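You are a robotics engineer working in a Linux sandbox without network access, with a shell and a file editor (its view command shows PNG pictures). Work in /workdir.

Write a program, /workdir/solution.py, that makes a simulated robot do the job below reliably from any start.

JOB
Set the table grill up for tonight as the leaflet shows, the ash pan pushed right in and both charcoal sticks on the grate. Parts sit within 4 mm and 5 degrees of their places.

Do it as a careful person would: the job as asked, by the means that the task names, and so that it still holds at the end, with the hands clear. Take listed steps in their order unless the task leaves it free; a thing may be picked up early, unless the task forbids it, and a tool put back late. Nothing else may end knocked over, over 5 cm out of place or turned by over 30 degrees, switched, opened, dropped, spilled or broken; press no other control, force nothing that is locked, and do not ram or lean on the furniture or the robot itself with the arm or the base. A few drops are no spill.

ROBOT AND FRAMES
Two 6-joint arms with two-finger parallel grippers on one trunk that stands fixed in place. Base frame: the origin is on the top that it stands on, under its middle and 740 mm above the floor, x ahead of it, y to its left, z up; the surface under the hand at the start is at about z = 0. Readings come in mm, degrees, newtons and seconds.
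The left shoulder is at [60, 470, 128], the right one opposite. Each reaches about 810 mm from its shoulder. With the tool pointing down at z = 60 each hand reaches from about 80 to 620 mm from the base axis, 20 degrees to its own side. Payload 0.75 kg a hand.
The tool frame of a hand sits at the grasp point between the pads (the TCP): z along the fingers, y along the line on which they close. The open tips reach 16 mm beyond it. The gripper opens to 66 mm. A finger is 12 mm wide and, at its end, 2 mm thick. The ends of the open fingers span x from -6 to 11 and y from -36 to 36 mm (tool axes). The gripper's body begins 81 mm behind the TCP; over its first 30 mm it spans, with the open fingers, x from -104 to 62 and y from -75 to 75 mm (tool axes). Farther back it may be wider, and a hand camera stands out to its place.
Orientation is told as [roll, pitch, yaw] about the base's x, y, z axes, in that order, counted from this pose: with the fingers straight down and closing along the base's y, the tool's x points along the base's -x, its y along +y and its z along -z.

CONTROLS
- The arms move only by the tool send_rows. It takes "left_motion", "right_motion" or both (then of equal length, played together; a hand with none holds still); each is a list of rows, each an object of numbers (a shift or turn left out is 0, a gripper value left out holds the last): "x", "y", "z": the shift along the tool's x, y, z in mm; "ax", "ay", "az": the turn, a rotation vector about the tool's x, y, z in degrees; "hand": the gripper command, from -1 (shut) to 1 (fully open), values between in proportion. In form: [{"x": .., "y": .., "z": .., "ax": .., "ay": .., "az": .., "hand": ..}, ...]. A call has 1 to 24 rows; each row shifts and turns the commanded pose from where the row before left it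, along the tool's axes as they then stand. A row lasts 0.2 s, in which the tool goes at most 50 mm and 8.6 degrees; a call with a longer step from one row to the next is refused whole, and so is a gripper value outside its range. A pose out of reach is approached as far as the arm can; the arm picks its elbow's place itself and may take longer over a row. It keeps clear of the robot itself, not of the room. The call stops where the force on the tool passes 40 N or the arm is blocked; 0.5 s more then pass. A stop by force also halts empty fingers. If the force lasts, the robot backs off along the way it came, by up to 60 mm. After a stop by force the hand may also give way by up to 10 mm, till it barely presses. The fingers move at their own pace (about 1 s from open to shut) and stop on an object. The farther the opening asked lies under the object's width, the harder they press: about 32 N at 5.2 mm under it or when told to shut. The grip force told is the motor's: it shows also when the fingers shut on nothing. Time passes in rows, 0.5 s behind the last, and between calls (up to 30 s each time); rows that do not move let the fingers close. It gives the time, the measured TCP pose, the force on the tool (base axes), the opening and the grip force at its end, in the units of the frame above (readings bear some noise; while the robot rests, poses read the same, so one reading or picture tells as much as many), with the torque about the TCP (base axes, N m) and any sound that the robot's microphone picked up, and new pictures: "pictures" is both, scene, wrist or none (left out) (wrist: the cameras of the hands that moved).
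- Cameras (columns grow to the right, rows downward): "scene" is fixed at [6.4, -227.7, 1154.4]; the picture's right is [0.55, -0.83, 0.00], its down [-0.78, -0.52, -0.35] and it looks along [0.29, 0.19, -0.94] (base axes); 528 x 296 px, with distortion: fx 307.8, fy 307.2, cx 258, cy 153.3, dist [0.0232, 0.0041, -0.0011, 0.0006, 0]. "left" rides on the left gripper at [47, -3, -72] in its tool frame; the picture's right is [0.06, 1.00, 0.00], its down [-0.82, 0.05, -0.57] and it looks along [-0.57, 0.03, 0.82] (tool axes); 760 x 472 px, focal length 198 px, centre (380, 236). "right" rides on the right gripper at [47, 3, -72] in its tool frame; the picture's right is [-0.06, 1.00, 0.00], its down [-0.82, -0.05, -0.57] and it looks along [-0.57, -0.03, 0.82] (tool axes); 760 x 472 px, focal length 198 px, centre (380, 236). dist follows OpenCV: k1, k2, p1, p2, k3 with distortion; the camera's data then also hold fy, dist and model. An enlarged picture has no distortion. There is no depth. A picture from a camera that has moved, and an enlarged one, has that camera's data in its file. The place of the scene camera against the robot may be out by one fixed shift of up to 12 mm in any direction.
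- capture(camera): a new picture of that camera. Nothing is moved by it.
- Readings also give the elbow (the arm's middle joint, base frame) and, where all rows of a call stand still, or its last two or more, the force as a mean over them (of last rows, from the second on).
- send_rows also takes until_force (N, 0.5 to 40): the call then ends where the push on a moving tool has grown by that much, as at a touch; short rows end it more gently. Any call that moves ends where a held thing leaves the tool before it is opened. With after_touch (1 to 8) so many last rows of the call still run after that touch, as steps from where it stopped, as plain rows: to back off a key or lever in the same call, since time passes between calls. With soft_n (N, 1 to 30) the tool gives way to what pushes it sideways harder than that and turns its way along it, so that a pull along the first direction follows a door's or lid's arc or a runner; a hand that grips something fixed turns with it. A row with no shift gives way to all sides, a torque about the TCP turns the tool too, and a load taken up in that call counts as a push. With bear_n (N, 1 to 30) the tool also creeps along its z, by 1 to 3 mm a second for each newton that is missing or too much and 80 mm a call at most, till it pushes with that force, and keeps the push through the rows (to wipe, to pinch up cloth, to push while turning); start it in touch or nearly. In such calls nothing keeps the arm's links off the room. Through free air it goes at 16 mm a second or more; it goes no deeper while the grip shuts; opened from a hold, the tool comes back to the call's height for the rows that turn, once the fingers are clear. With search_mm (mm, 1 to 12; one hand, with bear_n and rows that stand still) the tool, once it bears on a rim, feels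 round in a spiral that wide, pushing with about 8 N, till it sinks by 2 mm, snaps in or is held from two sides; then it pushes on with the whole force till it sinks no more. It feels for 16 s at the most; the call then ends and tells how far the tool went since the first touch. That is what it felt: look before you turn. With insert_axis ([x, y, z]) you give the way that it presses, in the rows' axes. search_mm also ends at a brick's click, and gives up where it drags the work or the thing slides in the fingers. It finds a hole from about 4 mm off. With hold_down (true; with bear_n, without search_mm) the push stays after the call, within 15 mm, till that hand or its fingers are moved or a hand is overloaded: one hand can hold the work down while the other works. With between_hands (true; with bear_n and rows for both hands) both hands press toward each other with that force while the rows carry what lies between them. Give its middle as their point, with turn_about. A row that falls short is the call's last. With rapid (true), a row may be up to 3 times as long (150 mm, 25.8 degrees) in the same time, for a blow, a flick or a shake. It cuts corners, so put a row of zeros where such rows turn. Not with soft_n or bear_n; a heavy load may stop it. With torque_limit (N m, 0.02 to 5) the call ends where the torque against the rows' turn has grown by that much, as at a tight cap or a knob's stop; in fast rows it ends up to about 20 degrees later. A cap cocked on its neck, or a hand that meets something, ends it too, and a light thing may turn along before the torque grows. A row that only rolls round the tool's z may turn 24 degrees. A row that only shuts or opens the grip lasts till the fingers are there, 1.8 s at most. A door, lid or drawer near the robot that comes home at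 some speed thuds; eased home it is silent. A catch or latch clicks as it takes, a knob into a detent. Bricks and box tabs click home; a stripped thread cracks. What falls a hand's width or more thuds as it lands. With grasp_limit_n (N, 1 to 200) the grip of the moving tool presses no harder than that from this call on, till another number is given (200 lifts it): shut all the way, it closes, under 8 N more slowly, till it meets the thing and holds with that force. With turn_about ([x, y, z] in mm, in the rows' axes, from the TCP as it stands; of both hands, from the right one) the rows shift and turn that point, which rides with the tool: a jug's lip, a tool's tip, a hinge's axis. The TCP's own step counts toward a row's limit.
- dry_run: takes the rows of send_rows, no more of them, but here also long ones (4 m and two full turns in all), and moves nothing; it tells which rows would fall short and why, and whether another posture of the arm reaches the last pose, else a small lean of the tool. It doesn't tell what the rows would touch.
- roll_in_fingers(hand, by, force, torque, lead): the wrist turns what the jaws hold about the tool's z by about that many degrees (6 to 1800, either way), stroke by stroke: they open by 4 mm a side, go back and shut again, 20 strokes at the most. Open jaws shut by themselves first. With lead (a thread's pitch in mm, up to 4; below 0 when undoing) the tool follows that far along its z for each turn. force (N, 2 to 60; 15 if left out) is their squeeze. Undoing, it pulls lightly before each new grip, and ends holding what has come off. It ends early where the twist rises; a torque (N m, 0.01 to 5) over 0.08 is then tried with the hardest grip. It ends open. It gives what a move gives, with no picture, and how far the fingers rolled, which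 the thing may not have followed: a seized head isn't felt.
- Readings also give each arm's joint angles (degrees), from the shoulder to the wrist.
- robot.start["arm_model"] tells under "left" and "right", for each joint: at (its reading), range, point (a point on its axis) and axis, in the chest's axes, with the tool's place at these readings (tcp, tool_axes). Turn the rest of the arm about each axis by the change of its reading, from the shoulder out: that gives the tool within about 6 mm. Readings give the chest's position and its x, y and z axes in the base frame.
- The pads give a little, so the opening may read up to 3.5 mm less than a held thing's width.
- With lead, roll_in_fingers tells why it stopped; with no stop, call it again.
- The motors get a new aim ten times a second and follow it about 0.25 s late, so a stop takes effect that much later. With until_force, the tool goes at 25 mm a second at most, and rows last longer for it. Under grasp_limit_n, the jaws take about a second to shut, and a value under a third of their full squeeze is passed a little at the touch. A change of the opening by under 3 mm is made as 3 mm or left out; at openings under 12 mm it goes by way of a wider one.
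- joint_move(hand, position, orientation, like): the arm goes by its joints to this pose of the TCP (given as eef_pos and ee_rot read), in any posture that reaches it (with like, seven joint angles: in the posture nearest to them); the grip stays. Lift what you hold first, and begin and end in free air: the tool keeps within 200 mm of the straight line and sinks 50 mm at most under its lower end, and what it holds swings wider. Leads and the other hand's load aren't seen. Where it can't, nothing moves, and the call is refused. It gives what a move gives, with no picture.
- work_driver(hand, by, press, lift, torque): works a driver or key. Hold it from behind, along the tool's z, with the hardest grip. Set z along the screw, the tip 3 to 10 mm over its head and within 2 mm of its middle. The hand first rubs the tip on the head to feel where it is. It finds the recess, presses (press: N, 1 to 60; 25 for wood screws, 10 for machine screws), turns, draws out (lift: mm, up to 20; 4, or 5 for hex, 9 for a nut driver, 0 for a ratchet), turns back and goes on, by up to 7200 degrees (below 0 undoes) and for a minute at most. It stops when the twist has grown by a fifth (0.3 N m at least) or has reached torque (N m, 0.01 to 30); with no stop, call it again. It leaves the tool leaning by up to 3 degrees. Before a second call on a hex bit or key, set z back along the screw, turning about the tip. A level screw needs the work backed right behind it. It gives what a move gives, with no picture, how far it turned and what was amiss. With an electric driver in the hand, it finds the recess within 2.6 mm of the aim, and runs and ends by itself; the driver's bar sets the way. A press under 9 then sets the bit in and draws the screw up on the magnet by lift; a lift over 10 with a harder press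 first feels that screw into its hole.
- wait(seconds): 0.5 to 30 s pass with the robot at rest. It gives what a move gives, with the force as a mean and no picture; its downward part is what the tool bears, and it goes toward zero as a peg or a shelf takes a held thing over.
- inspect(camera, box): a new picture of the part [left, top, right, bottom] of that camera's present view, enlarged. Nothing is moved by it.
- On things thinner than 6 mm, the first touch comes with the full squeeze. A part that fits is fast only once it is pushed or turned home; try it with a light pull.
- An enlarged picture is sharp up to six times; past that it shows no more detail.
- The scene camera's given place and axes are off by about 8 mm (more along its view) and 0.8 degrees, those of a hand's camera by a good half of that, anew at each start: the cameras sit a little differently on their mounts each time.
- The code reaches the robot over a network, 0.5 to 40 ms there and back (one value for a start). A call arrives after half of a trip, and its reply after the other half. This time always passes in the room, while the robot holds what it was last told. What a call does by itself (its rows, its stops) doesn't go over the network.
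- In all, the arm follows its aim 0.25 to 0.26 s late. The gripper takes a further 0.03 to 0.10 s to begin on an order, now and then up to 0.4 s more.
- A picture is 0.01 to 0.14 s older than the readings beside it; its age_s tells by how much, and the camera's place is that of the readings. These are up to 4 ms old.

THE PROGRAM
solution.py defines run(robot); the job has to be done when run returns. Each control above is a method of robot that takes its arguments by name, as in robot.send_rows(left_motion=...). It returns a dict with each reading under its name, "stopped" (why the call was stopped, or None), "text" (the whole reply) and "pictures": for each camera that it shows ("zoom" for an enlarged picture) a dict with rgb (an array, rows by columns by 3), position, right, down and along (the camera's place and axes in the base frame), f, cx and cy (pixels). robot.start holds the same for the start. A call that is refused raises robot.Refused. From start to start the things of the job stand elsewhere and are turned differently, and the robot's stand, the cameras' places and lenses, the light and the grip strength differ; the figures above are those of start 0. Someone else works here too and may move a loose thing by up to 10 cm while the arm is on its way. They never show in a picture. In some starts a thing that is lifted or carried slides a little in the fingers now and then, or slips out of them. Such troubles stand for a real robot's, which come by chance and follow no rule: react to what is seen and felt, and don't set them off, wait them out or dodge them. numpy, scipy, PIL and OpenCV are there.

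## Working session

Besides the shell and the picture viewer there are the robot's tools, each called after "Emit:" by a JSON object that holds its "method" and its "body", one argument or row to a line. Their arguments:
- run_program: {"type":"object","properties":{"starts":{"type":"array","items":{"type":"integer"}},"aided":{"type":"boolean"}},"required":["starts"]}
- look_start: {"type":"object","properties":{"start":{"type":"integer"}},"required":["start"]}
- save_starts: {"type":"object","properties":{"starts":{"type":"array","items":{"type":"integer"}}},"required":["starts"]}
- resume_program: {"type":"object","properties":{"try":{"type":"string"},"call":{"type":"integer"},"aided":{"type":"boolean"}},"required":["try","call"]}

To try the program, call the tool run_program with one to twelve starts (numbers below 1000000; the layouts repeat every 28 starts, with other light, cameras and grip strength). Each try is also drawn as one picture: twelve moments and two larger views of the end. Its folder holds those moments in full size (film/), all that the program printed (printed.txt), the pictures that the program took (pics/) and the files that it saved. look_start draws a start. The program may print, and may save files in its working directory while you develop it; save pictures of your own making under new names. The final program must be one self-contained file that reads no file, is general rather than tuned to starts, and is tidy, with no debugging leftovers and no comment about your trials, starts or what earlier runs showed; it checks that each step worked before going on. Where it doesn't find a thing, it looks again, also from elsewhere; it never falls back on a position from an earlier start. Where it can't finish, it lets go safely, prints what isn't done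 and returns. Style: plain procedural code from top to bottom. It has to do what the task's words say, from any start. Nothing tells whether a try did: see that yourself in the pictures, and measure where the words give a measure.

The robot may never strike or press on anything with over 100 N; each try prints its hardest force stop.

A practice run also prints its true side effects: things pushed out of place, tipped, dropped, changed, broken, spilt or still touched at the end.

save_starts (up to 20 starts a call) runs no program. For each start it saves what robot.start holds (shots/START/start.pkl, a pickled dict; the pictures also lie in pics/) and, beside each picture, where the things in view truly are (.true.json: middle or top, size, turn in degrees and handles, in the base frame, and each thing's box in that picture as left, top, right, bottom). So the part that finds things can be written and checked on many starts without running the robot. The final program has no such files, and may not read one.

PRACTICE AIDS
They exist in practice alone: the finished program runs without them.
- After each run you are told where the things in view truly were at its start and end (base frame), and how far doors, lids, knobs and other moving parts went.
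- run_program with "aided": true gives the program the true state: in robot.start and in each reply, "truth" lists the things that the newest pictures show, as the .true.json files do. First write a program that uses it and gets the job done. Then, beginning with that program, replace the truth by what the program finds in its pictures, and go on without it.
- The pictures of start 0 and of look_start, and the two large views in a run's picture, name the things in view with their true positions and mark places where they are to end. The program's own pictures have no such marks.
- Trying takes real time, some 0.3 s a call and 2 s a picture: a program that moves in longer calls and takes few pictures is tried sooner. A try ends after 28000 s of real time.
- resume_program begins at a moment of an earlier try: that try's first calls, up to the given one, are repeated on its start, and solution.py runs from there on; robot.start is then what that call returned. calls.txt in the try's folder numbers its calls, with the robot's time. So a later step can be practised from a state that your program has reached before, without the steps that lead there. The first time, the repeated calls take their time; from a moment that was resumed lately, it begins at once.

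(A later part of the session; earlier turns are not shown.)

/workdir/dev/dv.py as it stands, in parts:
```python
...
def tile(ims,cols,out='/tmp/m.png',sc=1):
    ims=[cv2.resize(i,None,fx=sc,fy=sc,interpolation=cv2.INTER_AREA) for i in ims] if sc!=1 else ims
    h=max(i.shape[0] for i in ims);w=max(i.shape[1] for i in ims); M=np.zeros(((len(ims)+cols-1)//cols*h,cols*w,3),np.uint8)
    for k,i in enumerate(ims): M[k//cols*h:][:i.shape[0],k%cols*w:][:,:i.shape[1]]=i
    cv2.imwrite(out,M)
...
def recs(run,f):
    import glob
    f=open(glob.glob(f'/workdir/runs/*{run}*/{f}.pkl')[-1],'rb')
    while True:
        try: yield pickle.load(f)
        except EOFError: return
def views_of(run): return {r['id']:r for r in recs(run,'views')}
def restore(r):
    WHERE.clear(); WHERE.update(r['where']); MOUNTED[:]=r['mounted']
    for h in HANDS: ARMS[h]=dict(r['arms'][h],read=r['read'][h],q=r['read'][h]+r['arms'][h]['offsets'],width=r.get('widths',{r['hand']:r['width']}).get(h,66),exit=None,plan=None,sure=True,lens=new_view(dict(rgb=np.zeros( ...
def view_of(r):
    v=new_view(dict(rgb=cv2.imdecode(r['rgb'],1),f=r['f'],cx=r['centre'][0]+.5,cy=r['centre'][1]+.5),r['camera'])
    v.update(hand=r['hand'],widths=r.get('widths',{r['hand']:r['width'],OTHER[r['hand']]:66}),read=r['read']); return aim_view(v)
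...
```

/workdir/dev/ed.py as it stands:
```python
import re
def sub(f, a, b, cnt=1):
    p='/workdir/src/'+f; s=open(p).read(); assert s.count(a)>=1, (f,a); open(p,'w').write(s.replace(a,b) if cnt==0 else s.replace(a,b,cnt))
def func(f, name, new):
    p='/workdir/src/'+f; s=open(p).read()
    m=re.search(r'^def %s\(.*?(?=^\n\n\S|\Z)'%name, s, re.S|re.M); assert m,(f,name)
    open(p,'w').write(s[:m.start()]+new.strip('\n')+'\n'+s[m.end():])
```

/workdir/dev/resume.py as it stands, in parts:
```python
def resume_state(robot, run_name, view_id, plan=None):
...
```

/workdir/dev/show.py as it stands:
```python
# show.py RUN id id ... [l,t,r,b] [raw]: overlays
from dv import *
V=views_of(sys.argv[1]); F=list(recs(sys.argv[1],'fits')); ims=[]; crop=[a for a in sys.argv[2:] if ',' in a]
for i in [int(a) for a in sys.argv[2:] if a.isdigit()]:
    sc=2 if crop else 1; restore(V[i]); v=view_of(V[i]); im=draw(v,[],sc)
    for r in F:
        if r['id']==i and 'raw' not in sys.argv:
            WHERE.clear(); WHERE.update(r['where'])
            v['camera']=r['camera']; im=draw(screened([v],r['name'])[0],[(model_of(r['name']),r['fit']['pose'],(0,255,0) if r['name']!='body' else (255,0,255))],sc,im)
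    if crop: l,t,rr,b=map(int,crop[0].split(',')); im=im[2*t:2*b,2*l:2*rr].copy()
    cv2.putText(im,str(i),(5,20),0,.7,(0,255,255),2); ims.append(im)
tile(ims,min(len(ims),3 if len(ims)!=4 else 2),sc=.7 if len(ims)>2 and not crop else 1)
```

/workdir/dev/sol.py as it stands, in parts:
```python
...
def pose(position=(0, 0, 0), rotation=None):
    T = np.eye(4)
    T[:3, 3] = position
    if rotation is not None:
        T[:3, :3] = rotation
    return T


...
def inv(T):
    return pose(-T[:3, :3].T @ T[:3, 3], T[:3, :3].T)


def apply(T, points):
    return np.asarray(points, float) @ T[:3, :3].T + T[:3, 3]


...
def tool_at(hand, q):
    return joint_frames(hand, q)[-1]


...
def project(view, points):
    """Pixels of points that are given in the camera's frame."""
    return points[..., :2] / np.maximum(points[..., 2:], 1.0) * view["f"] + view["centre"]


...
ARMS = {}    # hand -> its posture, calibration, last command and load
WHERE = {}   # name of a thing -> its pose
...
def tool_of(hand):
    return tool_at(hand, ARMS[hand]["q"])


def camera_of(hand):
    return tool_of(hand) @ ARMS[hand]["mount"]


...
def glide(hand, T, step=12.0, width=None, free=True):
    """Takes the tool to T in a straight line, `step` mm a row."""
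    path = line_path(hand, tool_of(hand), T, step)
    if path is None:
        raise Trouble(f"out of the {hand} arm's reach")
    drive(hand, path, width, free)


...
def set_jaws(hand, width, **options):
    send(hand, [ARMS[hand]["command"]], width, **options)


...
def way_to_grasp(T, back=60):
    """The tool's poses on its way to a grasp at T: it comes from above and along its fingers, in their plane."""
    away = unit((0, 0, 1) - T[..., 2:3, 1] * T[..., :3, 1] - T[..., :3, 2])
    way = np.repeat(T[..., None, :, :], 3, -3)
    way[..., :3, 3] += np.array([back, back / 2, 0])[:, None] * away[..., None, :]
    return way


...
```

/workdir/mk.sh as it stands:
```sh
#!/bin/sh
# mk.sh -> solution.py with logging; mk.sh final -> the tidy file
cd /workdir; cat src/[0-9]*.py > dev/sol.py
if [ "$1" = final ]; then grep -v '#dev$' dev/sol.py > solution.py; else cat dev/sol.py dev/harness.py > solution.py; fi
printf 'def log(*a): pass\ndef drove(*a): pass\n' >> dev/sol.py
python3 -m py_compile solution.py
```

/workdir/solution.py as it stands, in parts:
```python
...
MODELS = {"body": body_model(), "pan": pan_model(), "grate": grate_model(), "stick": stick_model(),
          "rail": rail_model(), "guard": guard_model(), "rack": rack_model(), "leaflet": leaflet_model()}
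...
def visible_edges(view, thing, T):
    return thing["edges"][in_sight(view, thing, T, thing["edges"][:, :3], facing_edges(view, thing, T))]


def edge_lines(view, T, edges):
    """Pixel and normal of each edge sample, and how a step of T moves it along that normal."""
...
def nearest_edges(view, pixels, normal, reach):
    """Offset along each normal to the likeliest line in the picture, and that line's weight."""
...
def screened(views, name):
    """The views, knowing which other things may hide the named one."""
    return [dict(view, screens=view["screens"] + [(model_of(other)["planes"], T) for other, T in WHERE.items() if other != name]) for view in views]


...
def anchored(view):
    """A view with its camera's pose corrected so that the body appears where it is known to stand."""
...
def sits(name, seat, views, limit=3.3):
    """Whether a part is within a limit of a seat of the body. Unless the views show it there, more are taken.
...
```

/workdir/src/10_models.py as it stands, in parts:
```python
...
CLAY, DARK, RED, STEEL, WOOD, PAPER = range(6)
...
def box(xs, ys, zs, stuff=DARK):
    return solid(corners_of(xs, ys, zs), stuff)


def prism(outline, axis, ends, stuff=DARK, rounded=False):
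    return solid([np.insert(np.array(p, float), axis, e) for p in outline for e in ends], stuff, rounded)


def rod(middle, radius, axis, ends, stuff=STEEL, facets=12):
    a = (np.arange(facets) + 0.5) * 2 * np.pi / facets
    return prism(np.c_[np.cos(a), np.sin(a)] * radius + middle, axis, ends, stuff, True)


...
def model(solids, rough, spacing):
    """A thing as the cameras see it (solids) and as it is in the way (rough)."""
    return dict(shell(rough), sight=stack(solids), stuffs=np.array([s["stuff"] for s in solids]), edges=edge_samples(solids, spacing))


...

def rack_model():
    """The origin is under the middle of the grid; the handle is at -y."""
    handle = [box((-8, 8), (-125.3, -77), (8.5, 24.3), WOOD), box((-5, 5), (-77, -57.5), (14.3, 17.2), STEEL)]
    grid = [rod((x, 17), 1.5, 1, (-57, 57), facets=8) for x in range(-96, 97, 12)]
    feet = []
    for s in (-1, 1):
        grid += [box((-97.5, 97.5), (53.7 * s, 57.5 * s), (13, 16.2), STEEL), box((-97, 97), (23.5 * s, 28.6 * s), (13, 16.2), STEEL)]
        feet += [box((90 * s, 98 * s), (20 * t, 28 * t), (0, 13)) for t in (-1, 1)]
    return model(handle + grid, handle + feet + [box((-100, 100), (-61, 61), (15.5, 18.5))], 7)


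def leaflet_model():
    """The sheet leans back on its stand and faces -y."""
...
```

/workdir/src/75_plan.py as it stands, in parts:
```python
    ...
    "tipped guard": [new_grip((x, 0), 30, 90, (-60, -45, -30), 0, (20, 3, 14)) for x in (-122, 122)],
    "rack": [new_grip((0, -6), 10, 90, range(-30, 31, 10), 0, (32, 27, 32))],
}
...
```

View /workdir/runs/027_start178/film.png

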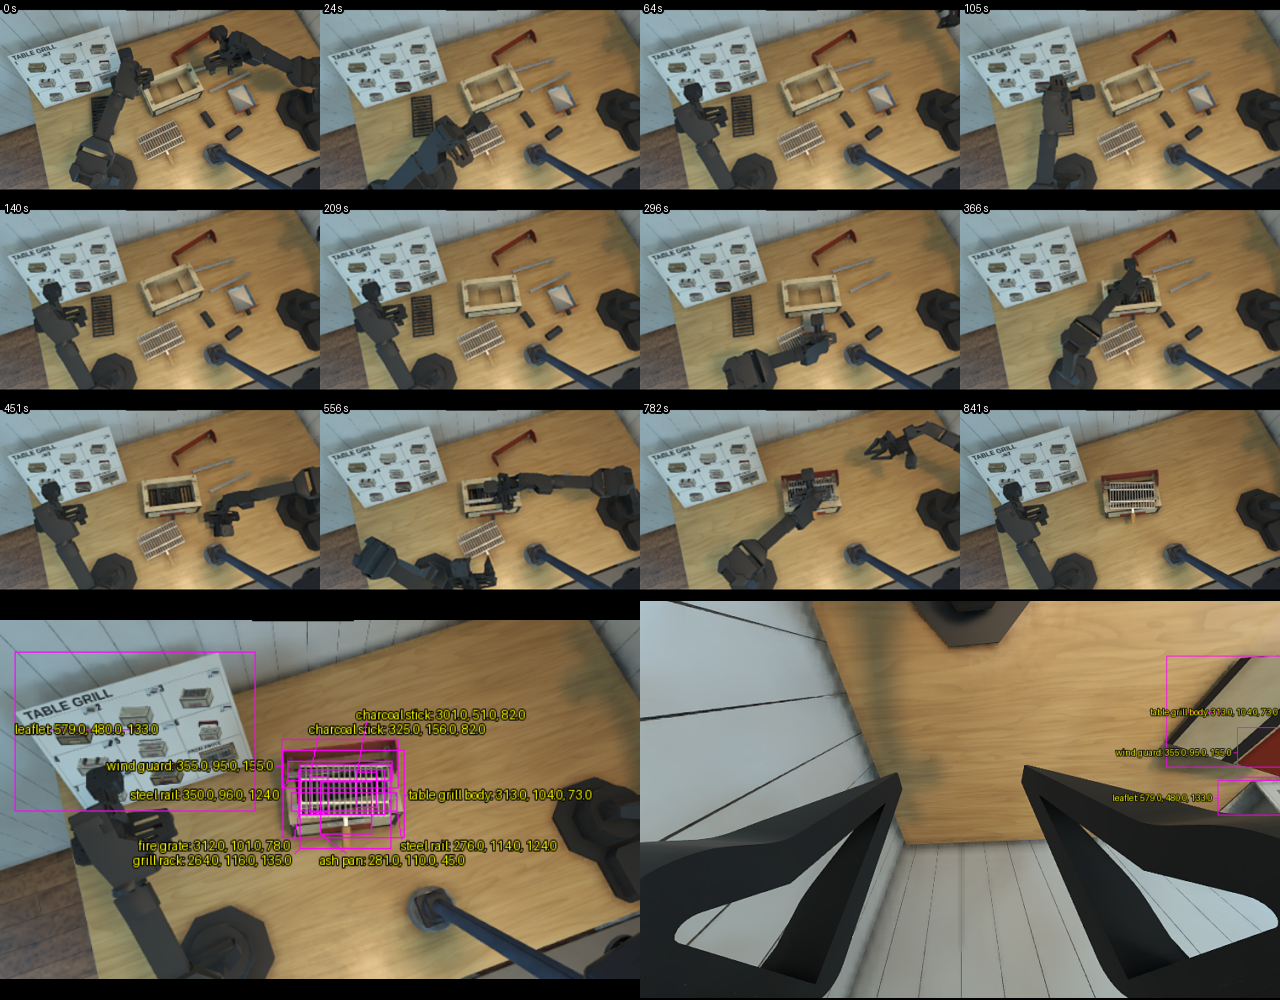

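```bash
cd /workdir/dev; sed -n '430,440p' ../runs/027_start178/calls.txt | cut -c1-260; python3 - <<'EOF'
from dv import *
V=views_of('027_start178'); B=V[119]['where']['body']; R=V[119]['where']['rack']
for d in recs('027_start178','drives'):
    if 428<=d['call']<=437:
        T=inv(R)@tool_at(d['hand'],d['read']+V[119]['arms'][d['hand']]['offsets']); W=inv(R)@tool_at(d['hand'],d['q']+V[119]['arms'][d['hand']]['offsets'])
        print(d['call'],'tool',T[:3,3],'z',T[:3,2],'y',T[:3,1],'wanted',W[:3,3],d['force'])
print([ (i,V[i]['widths']) for i in (118,119,120)])
EOF
python3 show.py 027_start178 118 119 120 121 raw
```

```text
430 771.6 s send_rows
431 771.6 s inspect
432 773.1 s send_rows
433 773.8 s send_rows
434 774.5 s send_rows
435 775.3 s send_rows
436 776.6 s send_rows
437 777.9 s send_rows
438 778.6 s send_rows
439 779.8 s send_rows
440 779.8 s inspect
428 tool [-2.21 -9.35 44.25] z [ 0.12  0.49 -0.86] y [-0.99 -0.01 -0.14] wanted [-2.33 -9.51 44.21] [ 2.5 -7.7  0.6]
429 tool [-1.81 -9.19 26.98] z [ 0.12  0.5  -0.86] y [-0.99 -0.   -0.14] wanted [-2.33 -9.59 25.21] [0.1 0.3 8.7]
432 tool [-1.54 -9.   27.02] z [ 0.12  0.5  -0.86] y [-0.99 -0.   -0.14] wanted [-1.62 -9.13 27.01] [ 2.  -1.9  1.6]
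434 tool [ -3.99 -16.18  46.15] z [ 0.12  0.5  -0.86] y [-0.99 -0.01 -0.14] wanted [ -3.86 -15.19  48.92] [ 0.7 -1.  -8.9]
435 tool [ -6.92 -20.7   67.83] z [ 0.12  0.5  -0.86] y [-0.99 -0.01 -0.14] wanted [ -6.88 -21.04  70.44] [ 0.4 -0.5 -8.1]
[(118, {'left': 27.0, 'right': 65.5}), (119, {'left': 27.0, 'right': 65.5}), (120, {'left': 65.9, 'right': 65.5})]
```

View /tmp/m.png

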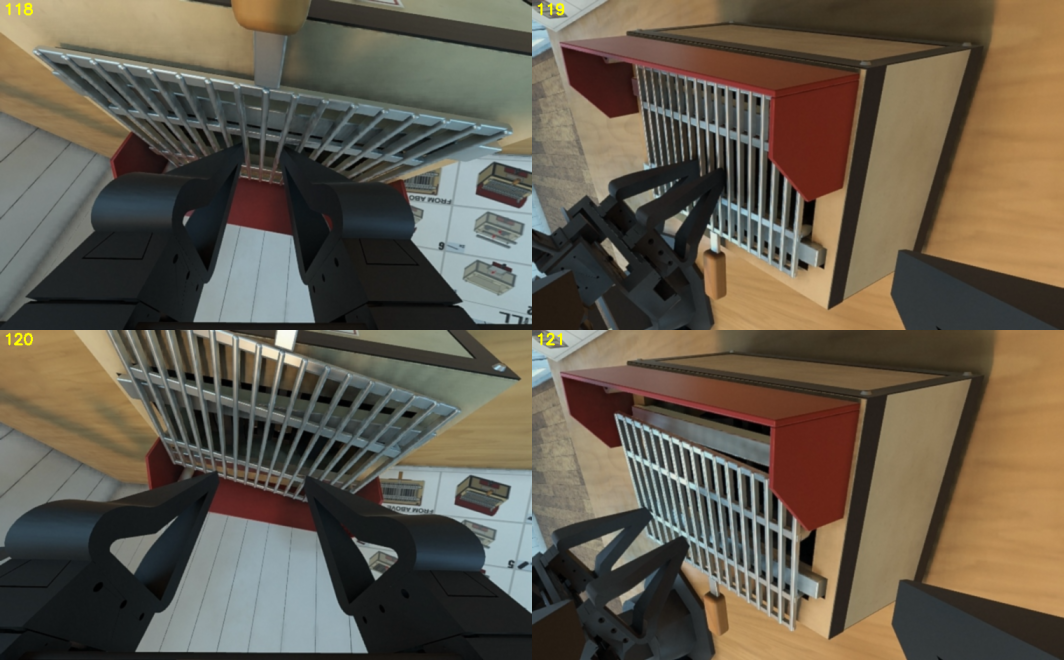

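```bash
cd /workdir/dev; cat resume.py; ls ../runs/027_start178/; grep -n "let_go" -A18 ../src/80_handle.py | sed -n 1,22p
```

```text
def resume_state(robot, run_name, view_id, plan=None):
    import glob
    f = open(glob.glob(f'/workdir/runs/*{run_name}*/views.pkl')[0], 'rb')
    while True:
        r = pickle.load(f)
        if r['id'] == view_id: break
    ROBOT["link"] = robot
    WHERE.update(r['where']); MOUNTED[:] = r['mounted']
    for h in HANDS:
        ARMS[h] = dict(r['arms'][h], learnt=np.zeros((3, 6)), command=read_tool(robot.start, h), sure=False, plan=plan, exit=None,
                       lens=new_view(dict(rgb=np.zeros((472, 760, 3)), f=198.2, cx=380, cy=236), None))
        ARMS[h]["fitted mount"] = ARMS[h]["mount"]
    note(robot.start)
calls.txt
drives.pkl
end.pkl
film
film.png
fits.pkl
log.txt
pics
printed.txt
solution.py
views.pkl
66:def let_go(hand):
67-    """Takes the strain off the arm, opens the fingers, a little higher up if they are hemmed in, and draws them back."""
68-    arm = ARMS[hand]
69-    arm["holds"] = None
70-    glide(hand, tool_of(hand), free=False)
71-    for _ in range(3):
72-        set_jaws(hand, arm["plan"]["free"])
73-        if arm["width"] > arm["plan"]["free"] - 3.5:
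74-            break
75-        log("hemmed", arm["width"])  #dev
76-        set_jaws(hand, 0)
77-        glide(hand, shift(z=2.5) @ tool_of(hand), free=False)
78-    arm["exit"], nearer, _ = way_to_grasp(tool_of(hand), 45)
79-    glide(hand, nearer, 5)
80-    back_out(hand)
81-
82-
83-def put_down(name, plan):
84-    """Sets the held part on the table, where the plan's way ends."""
--
99:    let_go(hand)
100-    WHERE[name] = way[2]
```

```bash
cd /workdir; cp solution.py /tmp/sol_keep.py; cat dev/sol.py dev/resume.py > solution.py; cat >> solution.py <<'EOF'

def run(robot):
    np.set_printoptions(precision=1, suppress=True, linewidth=200)
    resume_state(robot, "027_start178", 119, dict(free=32, shut=27))
    hand = "left"; arm = ARMS[hand]; R = WHERE["rack"].copy()
    D = []
    f = open("/workdir/runs/027_start178/drives.pkl", "rb")
    try:
        while True: D.append(pickle.load(f))
    except EOFError: pass
    d = [d for d in D if d["call"] == 429][0]
    arm["command"] = tool_at(hand, d["q"] + d["lead"])
    def show(tag):
        r = robot.inspect(camera="right", box=[300, 170, 460, 270] if 0 else BOX)
        cv2.imwrite("z_%s.png" % tag, r["pictures"]["zoom"]["rgb"][:, :, ::-1])
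        print(tag, (inv(R) @ tool_of(hand))[:3, 3], arm["width"], arm["force"], [(t["centre"], t["yaw"], t["tilt"]) for t in r.get("truth", []) if "rack" in t["name"]])
    p = project(dict(ARMS["right"]["lens"], camera=camera_of("right")), apply(inv(camera_of("right")) @ R, (0, 0, 20)))
    BOX = [int(p[0] - 64), int(p[1] - 40), int(p[0] + 64), int(p[1] + 40)]
    show("0")
    arm["holds"] = None
    glide(hand, tool_of(hand), free=False); show("1")
    set_jaws(hand, 32); show("2")
    T = tool_of(hand); away = way_to_grasp(T, 45)[0][:3, 3] - T[:3, 3]
    for k in range(1, 6):
        glide(hand, pose(away * k / 9) @ T, 5); show(str(k + 2))
import pickle
EOF
```

```text
(no output)
```

Emit:
{"method": "resume_program", "body": {
  "try": "027_start178",
  "call": 431,
  "aided": true
}}

```text
start 178: the program ran to its end; ended at 784 s after 15 calls; force stops 0; side effects: none; picture: runs/028_start178/film.png
truly, at the start (base frame, mm): table grill body middle [344.0, 89.0, 73.0], turned -86.0 degrees; ash pan middle [190.0, -228.0, 17.0], turned -89.0 degrees; fire grate middle [352.0, 437.0, 20.0], turned 168.0 degrees; charcoal stick middle [163.0, -32.0, 16.0], turned -78.0 degrees; steel rail middle [304.0, -214.0, 7.0], turned -83.0 degrees; charcoal stick middle [62.0, -121.0, 16.0], turned 15.0 degrees; steel rail middle [416.0, -175.0, 7.0], turned -92.0 degrees; wind guard middle [532.0, -113.0, 30.0], turned -75.0 degrees; grill rack middle [114.0, 206.0, 12.0], turned -83.0 degrees; leaflet middle [579.0, 480.0, 133.0], turned -90.0 degrees
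truly, at the end (base frame, mm): table grill body middle [313.0, 104.0, 73.0], turned -103.0 degrees; ash pan middle [281.0, 110.0, 45.0], turned -103.0 degrees; fire grate middle [312.0, 101.0, 78.0], turned 77.0 degrees; charcoal stick middle [325.0, 156.0, 82.0], turned -103.0 degrees; steel rail middle [349.0, 97.0, 124.0], turned -103.0 degrees; charcoal stick middle [301.0, 51.0, 82.0], turned 77.0 degrees; steel rail middle [278.0, 114.0, 124.0], turned -103.0 degrees; wind guard middle [355.0, 95.0, 155.0], turned -103.0 degrees; grill rack middle [257.0, 119.0, 128.0], turned -103.0 degrees
0 [-1.6 -9.1 27. ] 27.0 [-1.  -0.5  1. ] [([276.0, 114.0, 174.0], -104.0, 9)]
1 [ -4.8 -13.2  70.5] 27.0 [-4.9  8.8 -6.7] [([278.0, 115.0, 221.0], -105.0, 16)]
2 [ -3.5 -14.   73.3] 32.2 [-5.7  9.6 -5.8] [([257.0, 119.0, 129.0], -103.0, 8)]
3 [ -3.9 -12.3 133.5] 32.2 [-6.9 10.9 -8.8] [([257.0, 119.0, 128.0], -103.0, 11)]
4 [ -2.3 -10.5 128.2] 32.2 [  9.7 -13.8   9. ] [([257.0, 119.0, 128.0], -103.0, 11)]
5 [ -2.7 -10.6 133.1] 32.2 [  9.6 -12.8   8.2] [([257.0, 119.0, 128.0], -103.0, 11)]
6 [ -2.8 -12.  138.8] 32.2 [ 10.2 -14.    9.3] [([257.0, 119.0, 128.0], -103.0, 11)]
7 [  0.9  -4.1 181.4] 32.2 [ -6.    9.  -12.4] [([257.0, 119.0, 128.0], -103.0, 11)]
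```

```bash
cd /workdir; sed -n '444,458p' runs/027_start178/calls.txt
```

```text
444 783.3 s send_rows
445 784.8 s send_rows
446 785.5 s send_rows
447 786.7 s send_rows
448 786.7 s inspect
449 787.8 s send_rows
450 788.7 s send_rows
451 790.2 s send_rows
452 791.5 s send_rows
453 792.6 s send_rows
454 793.4 s send_rows
455 794.2 s send_rows
456 794.2 s inspect
457 800.1 s send_rows
458 802.2 s send_rows
```

Emit:
{"method": "resume_program", "body": {
  "try": "027_start178",
  "call": 448,
  "aided": true
}}

```text
start 178: the program ran to its end; ended at 793 s after 15 calls; force stops 0; side effects: none; picture: runs/029_start178/film.png
truly, at the start (base frame, mm): table grill body middle [344.0, 89.0, 73.0], turned -86.0 degrees; ash pan middle [190.0, -228.0, 17.0], turned -89.0 degrees; fire grate middle [352.0, 437.0, 20.0], turned 168.0 degrees; charcoal stick middle [163.0, -32.0, 16.0], turned -78.0 degrees; steel rail middle [304.0, -214.0, 7.0], turned -83.0 degrees; charcoal stick middle [62.0, -121.0, 16.0], turned 15.0 degrees; steel rail middle [416.0, -175.0, 7.0], turned -92.0 degrees; wind guard middle [532.0, -113.0, 30.0], turned -75.0 degrees; grill rack middle [114.0, 206.0, 12.0], turned -83.0 degrees; leaflet middle [579.0, 480.0, 133.0], turned -90.0 degrees
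truly, at the end (base frame, mm): table grill body middle [313.0, 104.0, 73.0], turned -103.0 degrees; ash pan middle [281.0, 110.0, 45.0], turned -103.0 degrees; fire grate middle [312.0, 101.0, 78.0], turned 77.0 degrees; charcoal stick middle [325.0, 156.0, 82.0], turned -103.0 degrees; steel rail middle [349.0, 97.0, 124.0], turned -103.0 degrees; charcoal stick middle [301.0, 51.0, 82.0], turned 77.0 degrees; steel rail middle [277.0, 114.0, 124.0], turned -103.0 degrees; wind guard middle [355.0, 95.0, 155.0], turned -103.0 degrees; grill rack middle [274.0, 116.0, 152.0], turned -104.0 degrees
0 [-1.6 -9.1 27. ] 27.0 [-0.7 -1.   8.5] [([281.0, 110.0, 131.0], -103.0, 0)]
1 [-1.  -8.8 27.4] 27.0 [ 2.1 -4.7  6.1] [([281.0, 110.0, 131.0], -103.0, 0)]
2 [ 0.3 -8.8 27.6] 31.4 [ 1.8 -6.6  5.5] [([281.0, 111.0, 131.0], -103.0, 0)]
3 [ 0.8 -9.6 29.3] 31.4 [ 5.2 -8.5 -5.4] [([280.0, 110.0, 132.0], -103.0, 1)]
4 [ -1.4 -11.7  32.4] 31.4 [ 2.8 -5.3 -7.3] [([279.0, 113.0, 136.0], -103.0, 0)]
5 [ -3.3 -13.3  37.6] 31.4 [ 1.5 -3.  -9.5] [([277.0, 115.0, 141.0], -103.0, 0)]
6 [ -3.  -15.5  43.3] 31.4 [ 1.1 -1.  -8.8] [([275.0, 115.0, 146.0], -104.0, 0)]
7 [ -3.7 -17.   48.8] 31.4 [ 1.3 -0.3 -9.2] [([274.0, 116.0, 152.0], -104.0, 1)]
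```

```bash
cd /workdir/dev; python3 -c "
from dv import *
tile([cv2.imread('/workdir/runs/029_start178/z_%d.png'%k) for k in (0,2,4,7)],2)"
```

```text
(no output)
```

View /tmp/m.png

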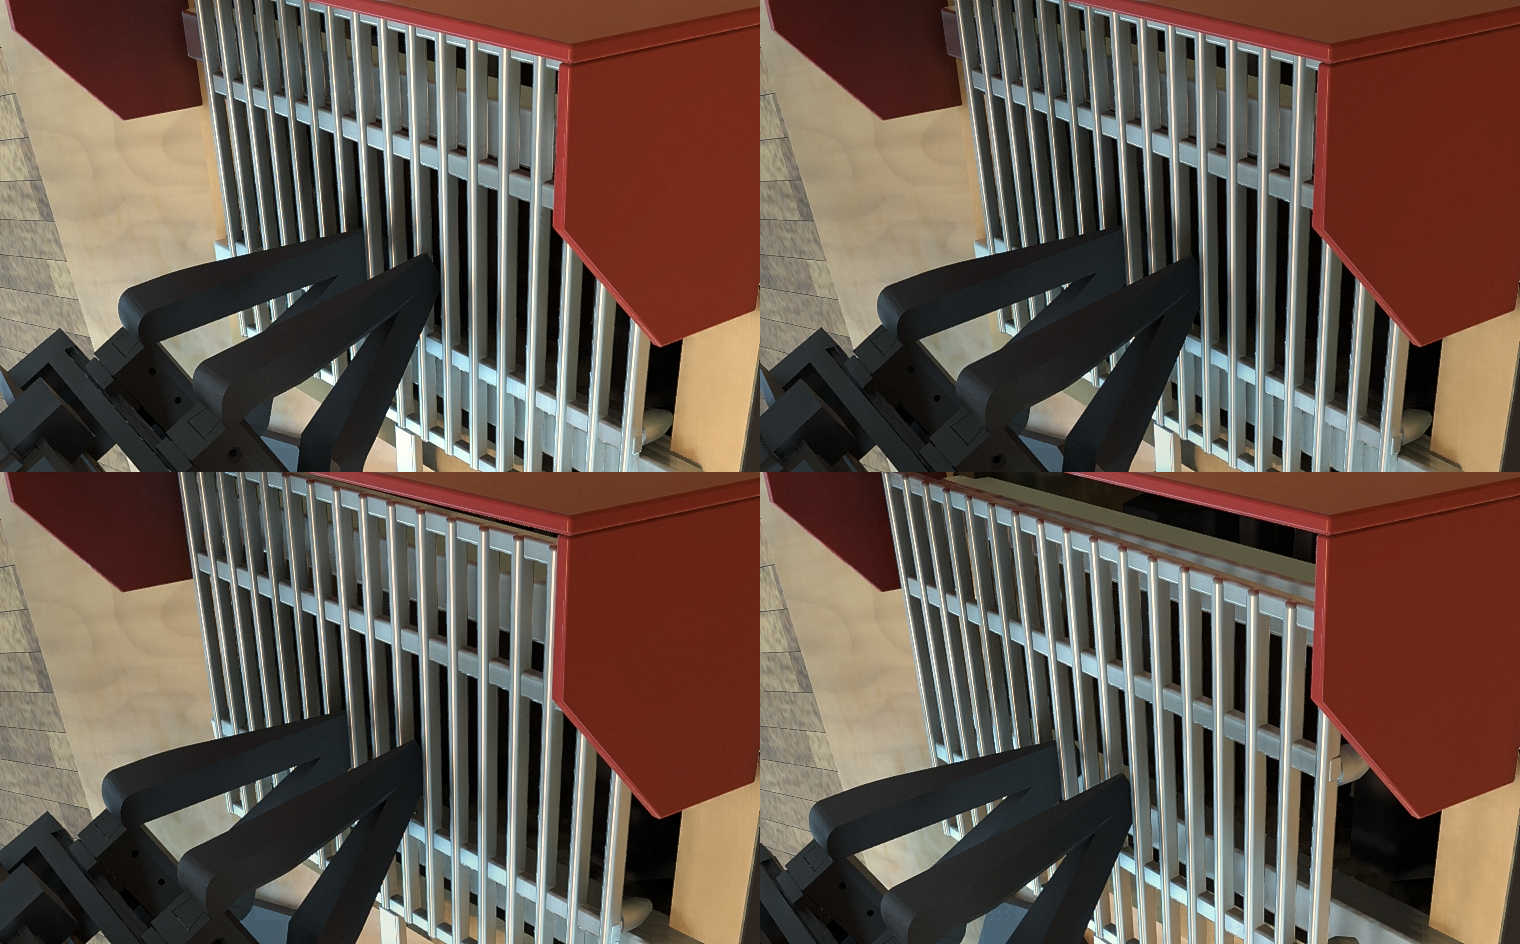

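```bash
cd /workdir; sed -i 's/set_jaws(hand, 32); show/set_jaws(hand, 30.1); show/' solution.py; for r in runs/02[5-7]_*; do awk -v r=$r '$3=="observe"{last=$0} $3=="sits"{n=split(last,a," "); for(i=4;i<=n;i++) if (a[i] ~ /\//) {split(a[i],b,"/"); print $4, b[1], b[2], b[3]}}' $r/log.txt; done > /tmp/sits.txt; python3 - <<'EOF'
import numpy as np
rows=[l.split() for l in open('/tmp/sits.txt')]
for k in ('pan','grate','stick','rail','guard','rack'):
    a=np.array([[float(x) for x in r[1:]] for r in rows if r[0]==k]); print(k,len(a),'match',np.sort(a[:,0])[:22],'median',np.median(a[:,0]),'\n   worst',np.sort(a[:,1])[:14],'count',np.sort(a[:,2])[:8])
EOF
```

```text
pan 113 match [0.   0.   0.   0.   0.   0.   0.   0.   0.   0.   0.   0.61 0.64 0.66
 0.7  0.71 0.72 0.72 0.73 0.73 0.74 0.74] median 0.82 
   worst [0.   0.   0.   0.   0.   0.   0.   0.   0.   0.   0.   0.51 0.52 0.52] count [0. 0. 0. 0. 0. 0. 0. 0.]
grate 69 match [0.54 0.56 0.57 0.59 0.6  0.6  0.61 0.62 0.63 0.63 0.63 0.63 0.64 0.64
 0.65 0.66 0.66 0.67 0.67 0.67 0.68 0.68] median 0.73 
   worst [0.27 0.3  0.31 0.31 0.35 0.37 0.38 0.4  0.43 0.44 0.44 0.44 0.44 0.47] count [ 11.  25.  34. 214. 245. 246. 248. 249.]
stick 151 match [0.   0.   0.33 0.47 0.47 0.5  0.51 0.51 0.51 0.52 0.54 0.54 0.55 0.55
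 0.56 0.57 0.59 0.59 0.59 0.59 0.6  0.6 ] median 0.77 
   worst [0.   0.   0.14 0.18 0.19 0.2  0.21 0.23 0.23 0.26 0.26 0.26 0.27 0.27] count [ 0.  0.  2. 14. 19. 21. 23. 34.]
rail 178 match [0.73 0.75 0.78 0.78 0.79 0.8  0.8  0.8  0.8  0.8  0.81 0.81 0.81 0.82
 0.82 0.83 0.83 0.83 0.83 0.84 0.84 0.84] median 0.89 
   worst [0.5  0.56 0.59 0.6  0.6  0.62 0.63 0.63 0.65 0.66 0.67 0.67 0.68 0.69] count [21. 26. 31. 32. 38. 40. 41. 44.]
guard 77 match [0.68 0.75 0.76 0.76 0.77 0.78 0.78 0.78 0.78 0.78 0.79 0.79 0.79 0.79
 0.8  0.8  0.8  0.8  0.8  0.8  0.81 0.81] median 0.85 
   worst [0.57 0.59 0.62 0.62 0.64 0.66 0.66 0.67 0.69 0.69 0.69 0.7  0.7  0.71] count [226. 242. 245. 262. 271. 271. 273. 275.]
rack 69 match [0.46 0.47 0.47 0.47 0.48 0.5  0.63 0.64 0.65 0.65 0.65 0.66 0.66 0.66
 0.68 0.68 0.7  0.7  0.7  0.7  0.71 0.71] median 0.74 
   worst [0.07 0.08 0.16 0.17 0.18 0.19 0.21 0.21 0.22 0.23 0.25 0.26 0.27 0.28] count [564. 570. 571. 573. 575. 576. 579. 580.]
```

Emit:
{"method": "resume_program", "body": {
  "try": "027_start178",
  "call": 448,
  "aided": true
}}

```text
start 178: the program ran to its end; ended at 794 s after 15 calls; force stops 0; side effects: none; picture: runs/030_start178/film.png
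truly, at the start (base frame, mm): table grill body middle [344.0, 89.0, 73.0], turned -86.0 degrees; ash pan middle [190.0, -228.0, 17.0], turned -89.0 degrees; fire grate middle [352.0, 437.0, 20.0], turned 168.0 degrees; charcoal stick middle [163.0, -32.0, 16.0], turned -78.0 degrees; steel rail middle [304.0, -214.0, 7.0], turned -83.0 degrees; charcoal stick middle [62.0, -121.0, 16.0], turned 15.0 degrees; steel rail middle [416.0, -175.0, 7.0], turned -92.0 degrees; wind guard middle [532.0, -113.0, 30.0], turned -75.0 degrees; grill rack middle [114.0, 206.0, 12.0], turned -83.0 degrees; leaflet middle [579.0, 480.0, 133.0], turned -90.0 degrees
truly, at the end (base frame, mm): table grill body middle [313.0, 104.0, 73.0], turned -103.0 degrees; ash pan middle [281.0, 110.0, 45.0], turned -103.0 degrees; fire grate middle [312.0, 101.0, 78.0], turned 77.0 degrees; charcoal stick middle [325.0, 156.0, 82.0], turned -103.0 degrees; steel rail middle [350.0, 96.0, 124.0], turned -103.0 degrees; charcoal stick middle [301.0, 51.0, 82.0], turned 77.0 degrees; steel rail middle [276.0, 114.0, 124.0], turned -103.0 degrees; wind guard middle [355.0, 95.0, 155.0], turned -103.0 degrees; grill rack middle [279.0, 113.0, 131.0], turned -103.0 degrees
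0 [-1.6 -9.1 27. ] 27.0 [0.7 0.5 7. ] [([281.0, 110.0, 131.0], -103.0, 0)]
1 [-0.8 -8.4 26.9] 27.0 [ 1.4 -4.   7.3] [([281.0, 110.0, 131.0], -103.0, 0)]
2 [-0.  -8.4 27.3] 30.0 [ 2.1 -6.8  5.4] [([281.0, 110.0, 131.0], -103.0, 0)]
3 [-0.5 -9.4 27.9] 30.3 [ 3.9 -8.1 -4.1] [([280.0, 111.0, 131.0], -104.0, 1)]
4 [ -3.1 -11.6  30.9] 30.0 [ 1.8 -2.7 -8.9] [([279.0, 114.0, 135.0], -103.0, 1)]
5 [ -2.4 -13.3  40.6] 30.0 [ 0.5 -0.4 -6.6] [([279.0, 113.0, 131.0], -103.0, 0)]
6 [ -2.1 -14.2  46. ] 30.0 [ 0.3 -1.2 -6.5] [([279.0, 113.0, 131.0], -103.0, 0)]
7 [ -4.3 -14.9  52.8] 30.0 [ 2.5 -2.6 -6.1] [([279.0, 113.0, 131.0], -103.0, 0)]
```

```bash
cd /workdir/dev; cp /tmp/sol_keep.py ../solution.py; cat > y8.py <<'EOF'
from dv import *
ims=[]
for run,i in (('026_start142',181),('026_start140',163),('027_start178',119),('026_start138',139)):
    V=views_of(run); r=[r for r in recs(run,'fits') if r['id']==i and r['tag']=='cross'][0]; restore(V[i]); v=anchored(view_of(V[i])); v=screened([v],'rack')[0]
    th=MODELS['rack']; T=r['fit']['pose']; e=visible_edges(v,th,T); px,n,_=edge_lines(v,T,e); off,w=nearest_edges(v,px,n,2); hits=np.minimum(2*w,1)*np.exp(-.5*off**2)
    low,high=th['edges'][:,:2].min(0),th['edges'][:,:2].max(0); wh=(e[:,:2]-low)/(high-low)
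    print(run,i,[(int(m.sum()),round(hits[m].mean(),2)) for m in np.hstack([wh<.15,wh>.85]).T])
    c=project(v,apply(inv(v['camera'])@T,(0,-95,16))).astype(int); sc=5
    im=cv2.resize(cv2.imdecode(V[i]['rgb'],1)[:,:,::-1].copy(),None,fx=sc,fy=sc,interpolation=cv2.INTER_CUBIC)
    for p,h in zip((px+.5)*sc,hits): cv2.circle(im,tuple(p.astype(int).tolist()),2,(0,255,0) if h>.5 else (0,0,255),-1)
    ims.append(im[max(0,(c[1]-50)*sc):(c[1]+50)*sc,max(0,(c[0]-70)*sc):(c[0]+70)*sc])
tile(ims,2)
EOF
python3 y8.py
```

```text
026_start142 181 [(97, np.float64(0.75)), (16, np.float64(0.11)), (50, np.float64(0.8)), (152, np.float64(0.81))]
026_start140 163 [(12, np.float64(0.9)), (16, np.float64(0.15)), (98, np.float64(0.76)), (106, np.float64(0.75))]
027_start178 119 [(24, np.float64(0.76)), (16, np.float64(0.23)), (70, np.float64(0.76)), (58, np.float64(0.78))]
026_start138 139 [(67, np.float64(0.77)), (16, np.float64(0.24)), (35, np.float64(0.85)), (101, np.float64(0.8))]
```

View /tmp/m.png

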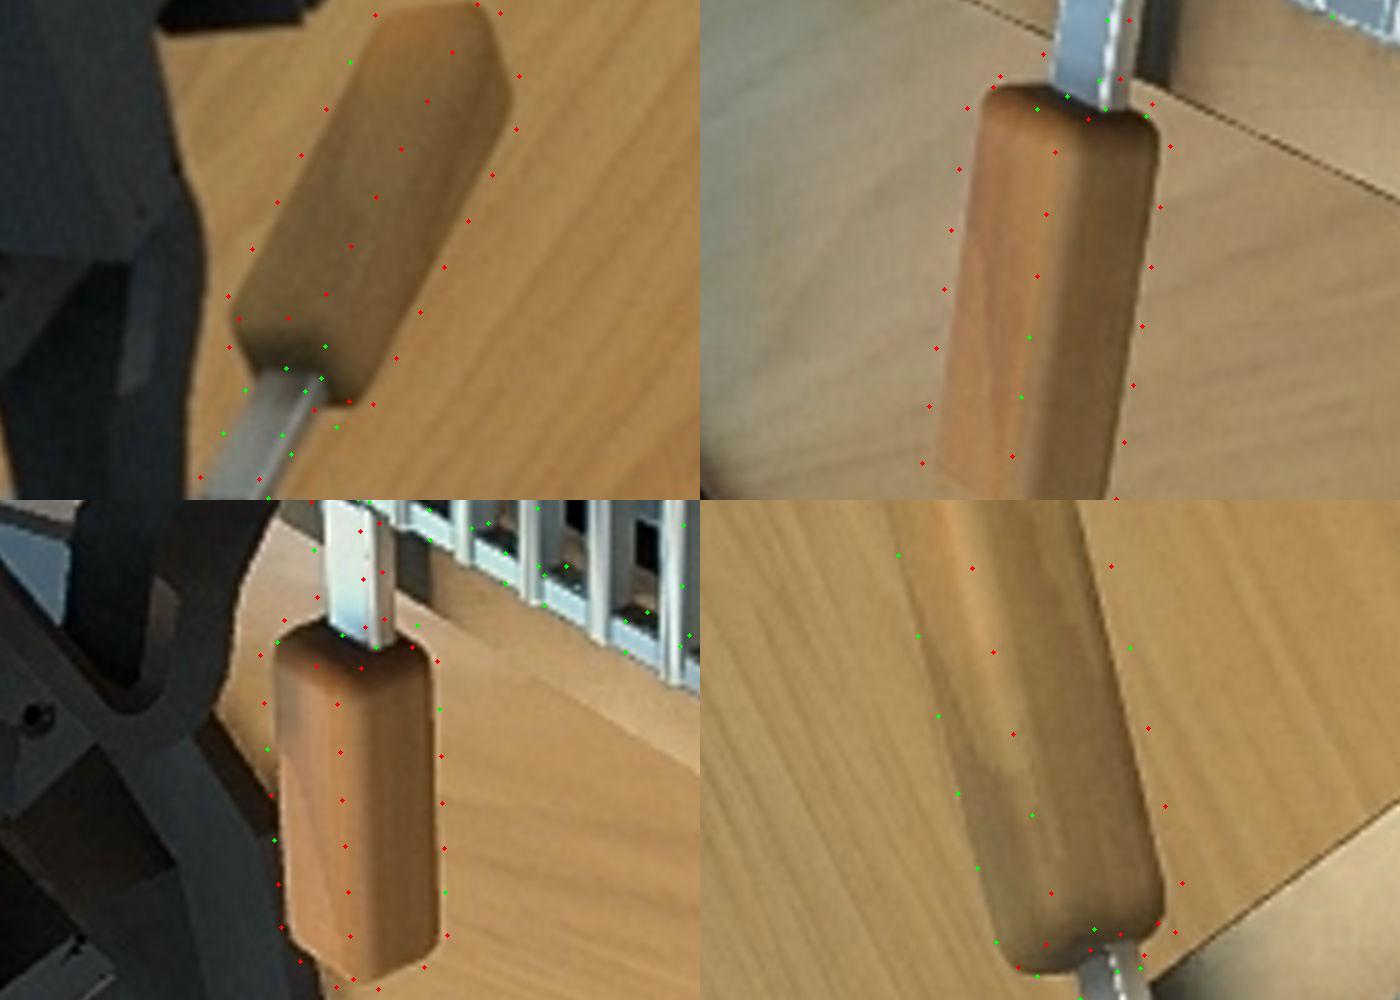

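```bash
cd /workdir/dev; python3 - <<'EOF'
from ed import *
func('10_models.py','rack_model','''
def rack_model():
    """The origin is under the middle of the grid; the handle is at -y."""
    outline = [(x * s, 16.4 + z * t) for x, z in ((8, 4.6), (7, 7), (4.6, 8)) for s in (-1, 1) for t in (-1, 1)]
    handle = [prism(outline, 1, (-124.5, -78), WOOD, True), box((-4.8, 4.8), (-78, -57.5), (14.3, 17.2), STEEL)]
    grid = [rod((x, 17), 1.5, 1, (-57, 57), facets=8) for x in range(-96, 97, 12)]
    rough = [box((-100, 100), (-61, 61), (15.5, 18.5)), box((-8, 8), (-125, -61), (8.5, 24.5))]
    for s in (-1, 1):
        grid += [box((-97.5, 97.5), (53.7 * s, 57.5 * s), (13, 16.2), STEEL), box((-97, 97), (23.5 * s, 28.6 * s), (13, 16.2), STEEL)]
        rough += [box((90 * s, 98 * s), (20 * t, 28 * t), (0, 13)) for t in (-1, 1)]
    return model(handle + grid, rough, 7)
''')
sub('75_plan.py','(32, 27, 32))],','(32, 27, 30.2))],')
EOF
cd ..; ./mk.sh; cd dev; sed -i 's/T=r\[.fit.\]\[.pose.\]; e=/T=r["fit"]["pose"]; T=refine(th,[v],T,T,spread(T,2,1))["pose"]; e=/' y8.py; python3 y8.py; grep -n "WOOD\|stuffs" ../src/*.py
```

```text
026_start142 181 [(97, np.float64(0.75)), (14, np.float64(0.63)), (50, np.float64(0.81)), (152, np.float64(0.81))]
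026_start140 163 [(12, np.float64(0.91)), (14, np.float64(0.65)), (98, np.float64(0.76)), (106, np.float64(0.75))]
027_start178 119 [(24, np.float64(0.74)), (14, np.float64(0.84)), (70, np.float64(0.78)), (58, np.float64(0.79))]
026_start138 139 [(67, np.float64(0.78)), (14, np.float64(0.18)), (35, np.float64(0.86)), (101, np.float64(0.79))]
../src/10_models.py:3:CLAY, DARK, RED, STEEL, WOOD, PAPER = range(6)
../src/10_models.py:101:    return dict(shell(rough), sight=stack(solids), stuffs=np.array([s["stuff"] for s in solids]), edges=edge_samples(solids, spacing))
../src/10_models.py:171:    handle = [prism(outline, 1, (-124.5, -78), WOOD, True), box((-4.8, 4.8), (-78, -57.5), (14.3, 17.2), STEEL)]
../src/35_search.py:73:    plan = ((TINTS[thing["stuffs"][tops.argmax(0)]] - shade[:, None]) * covered[:, None]).reshape(ground.shape)
```

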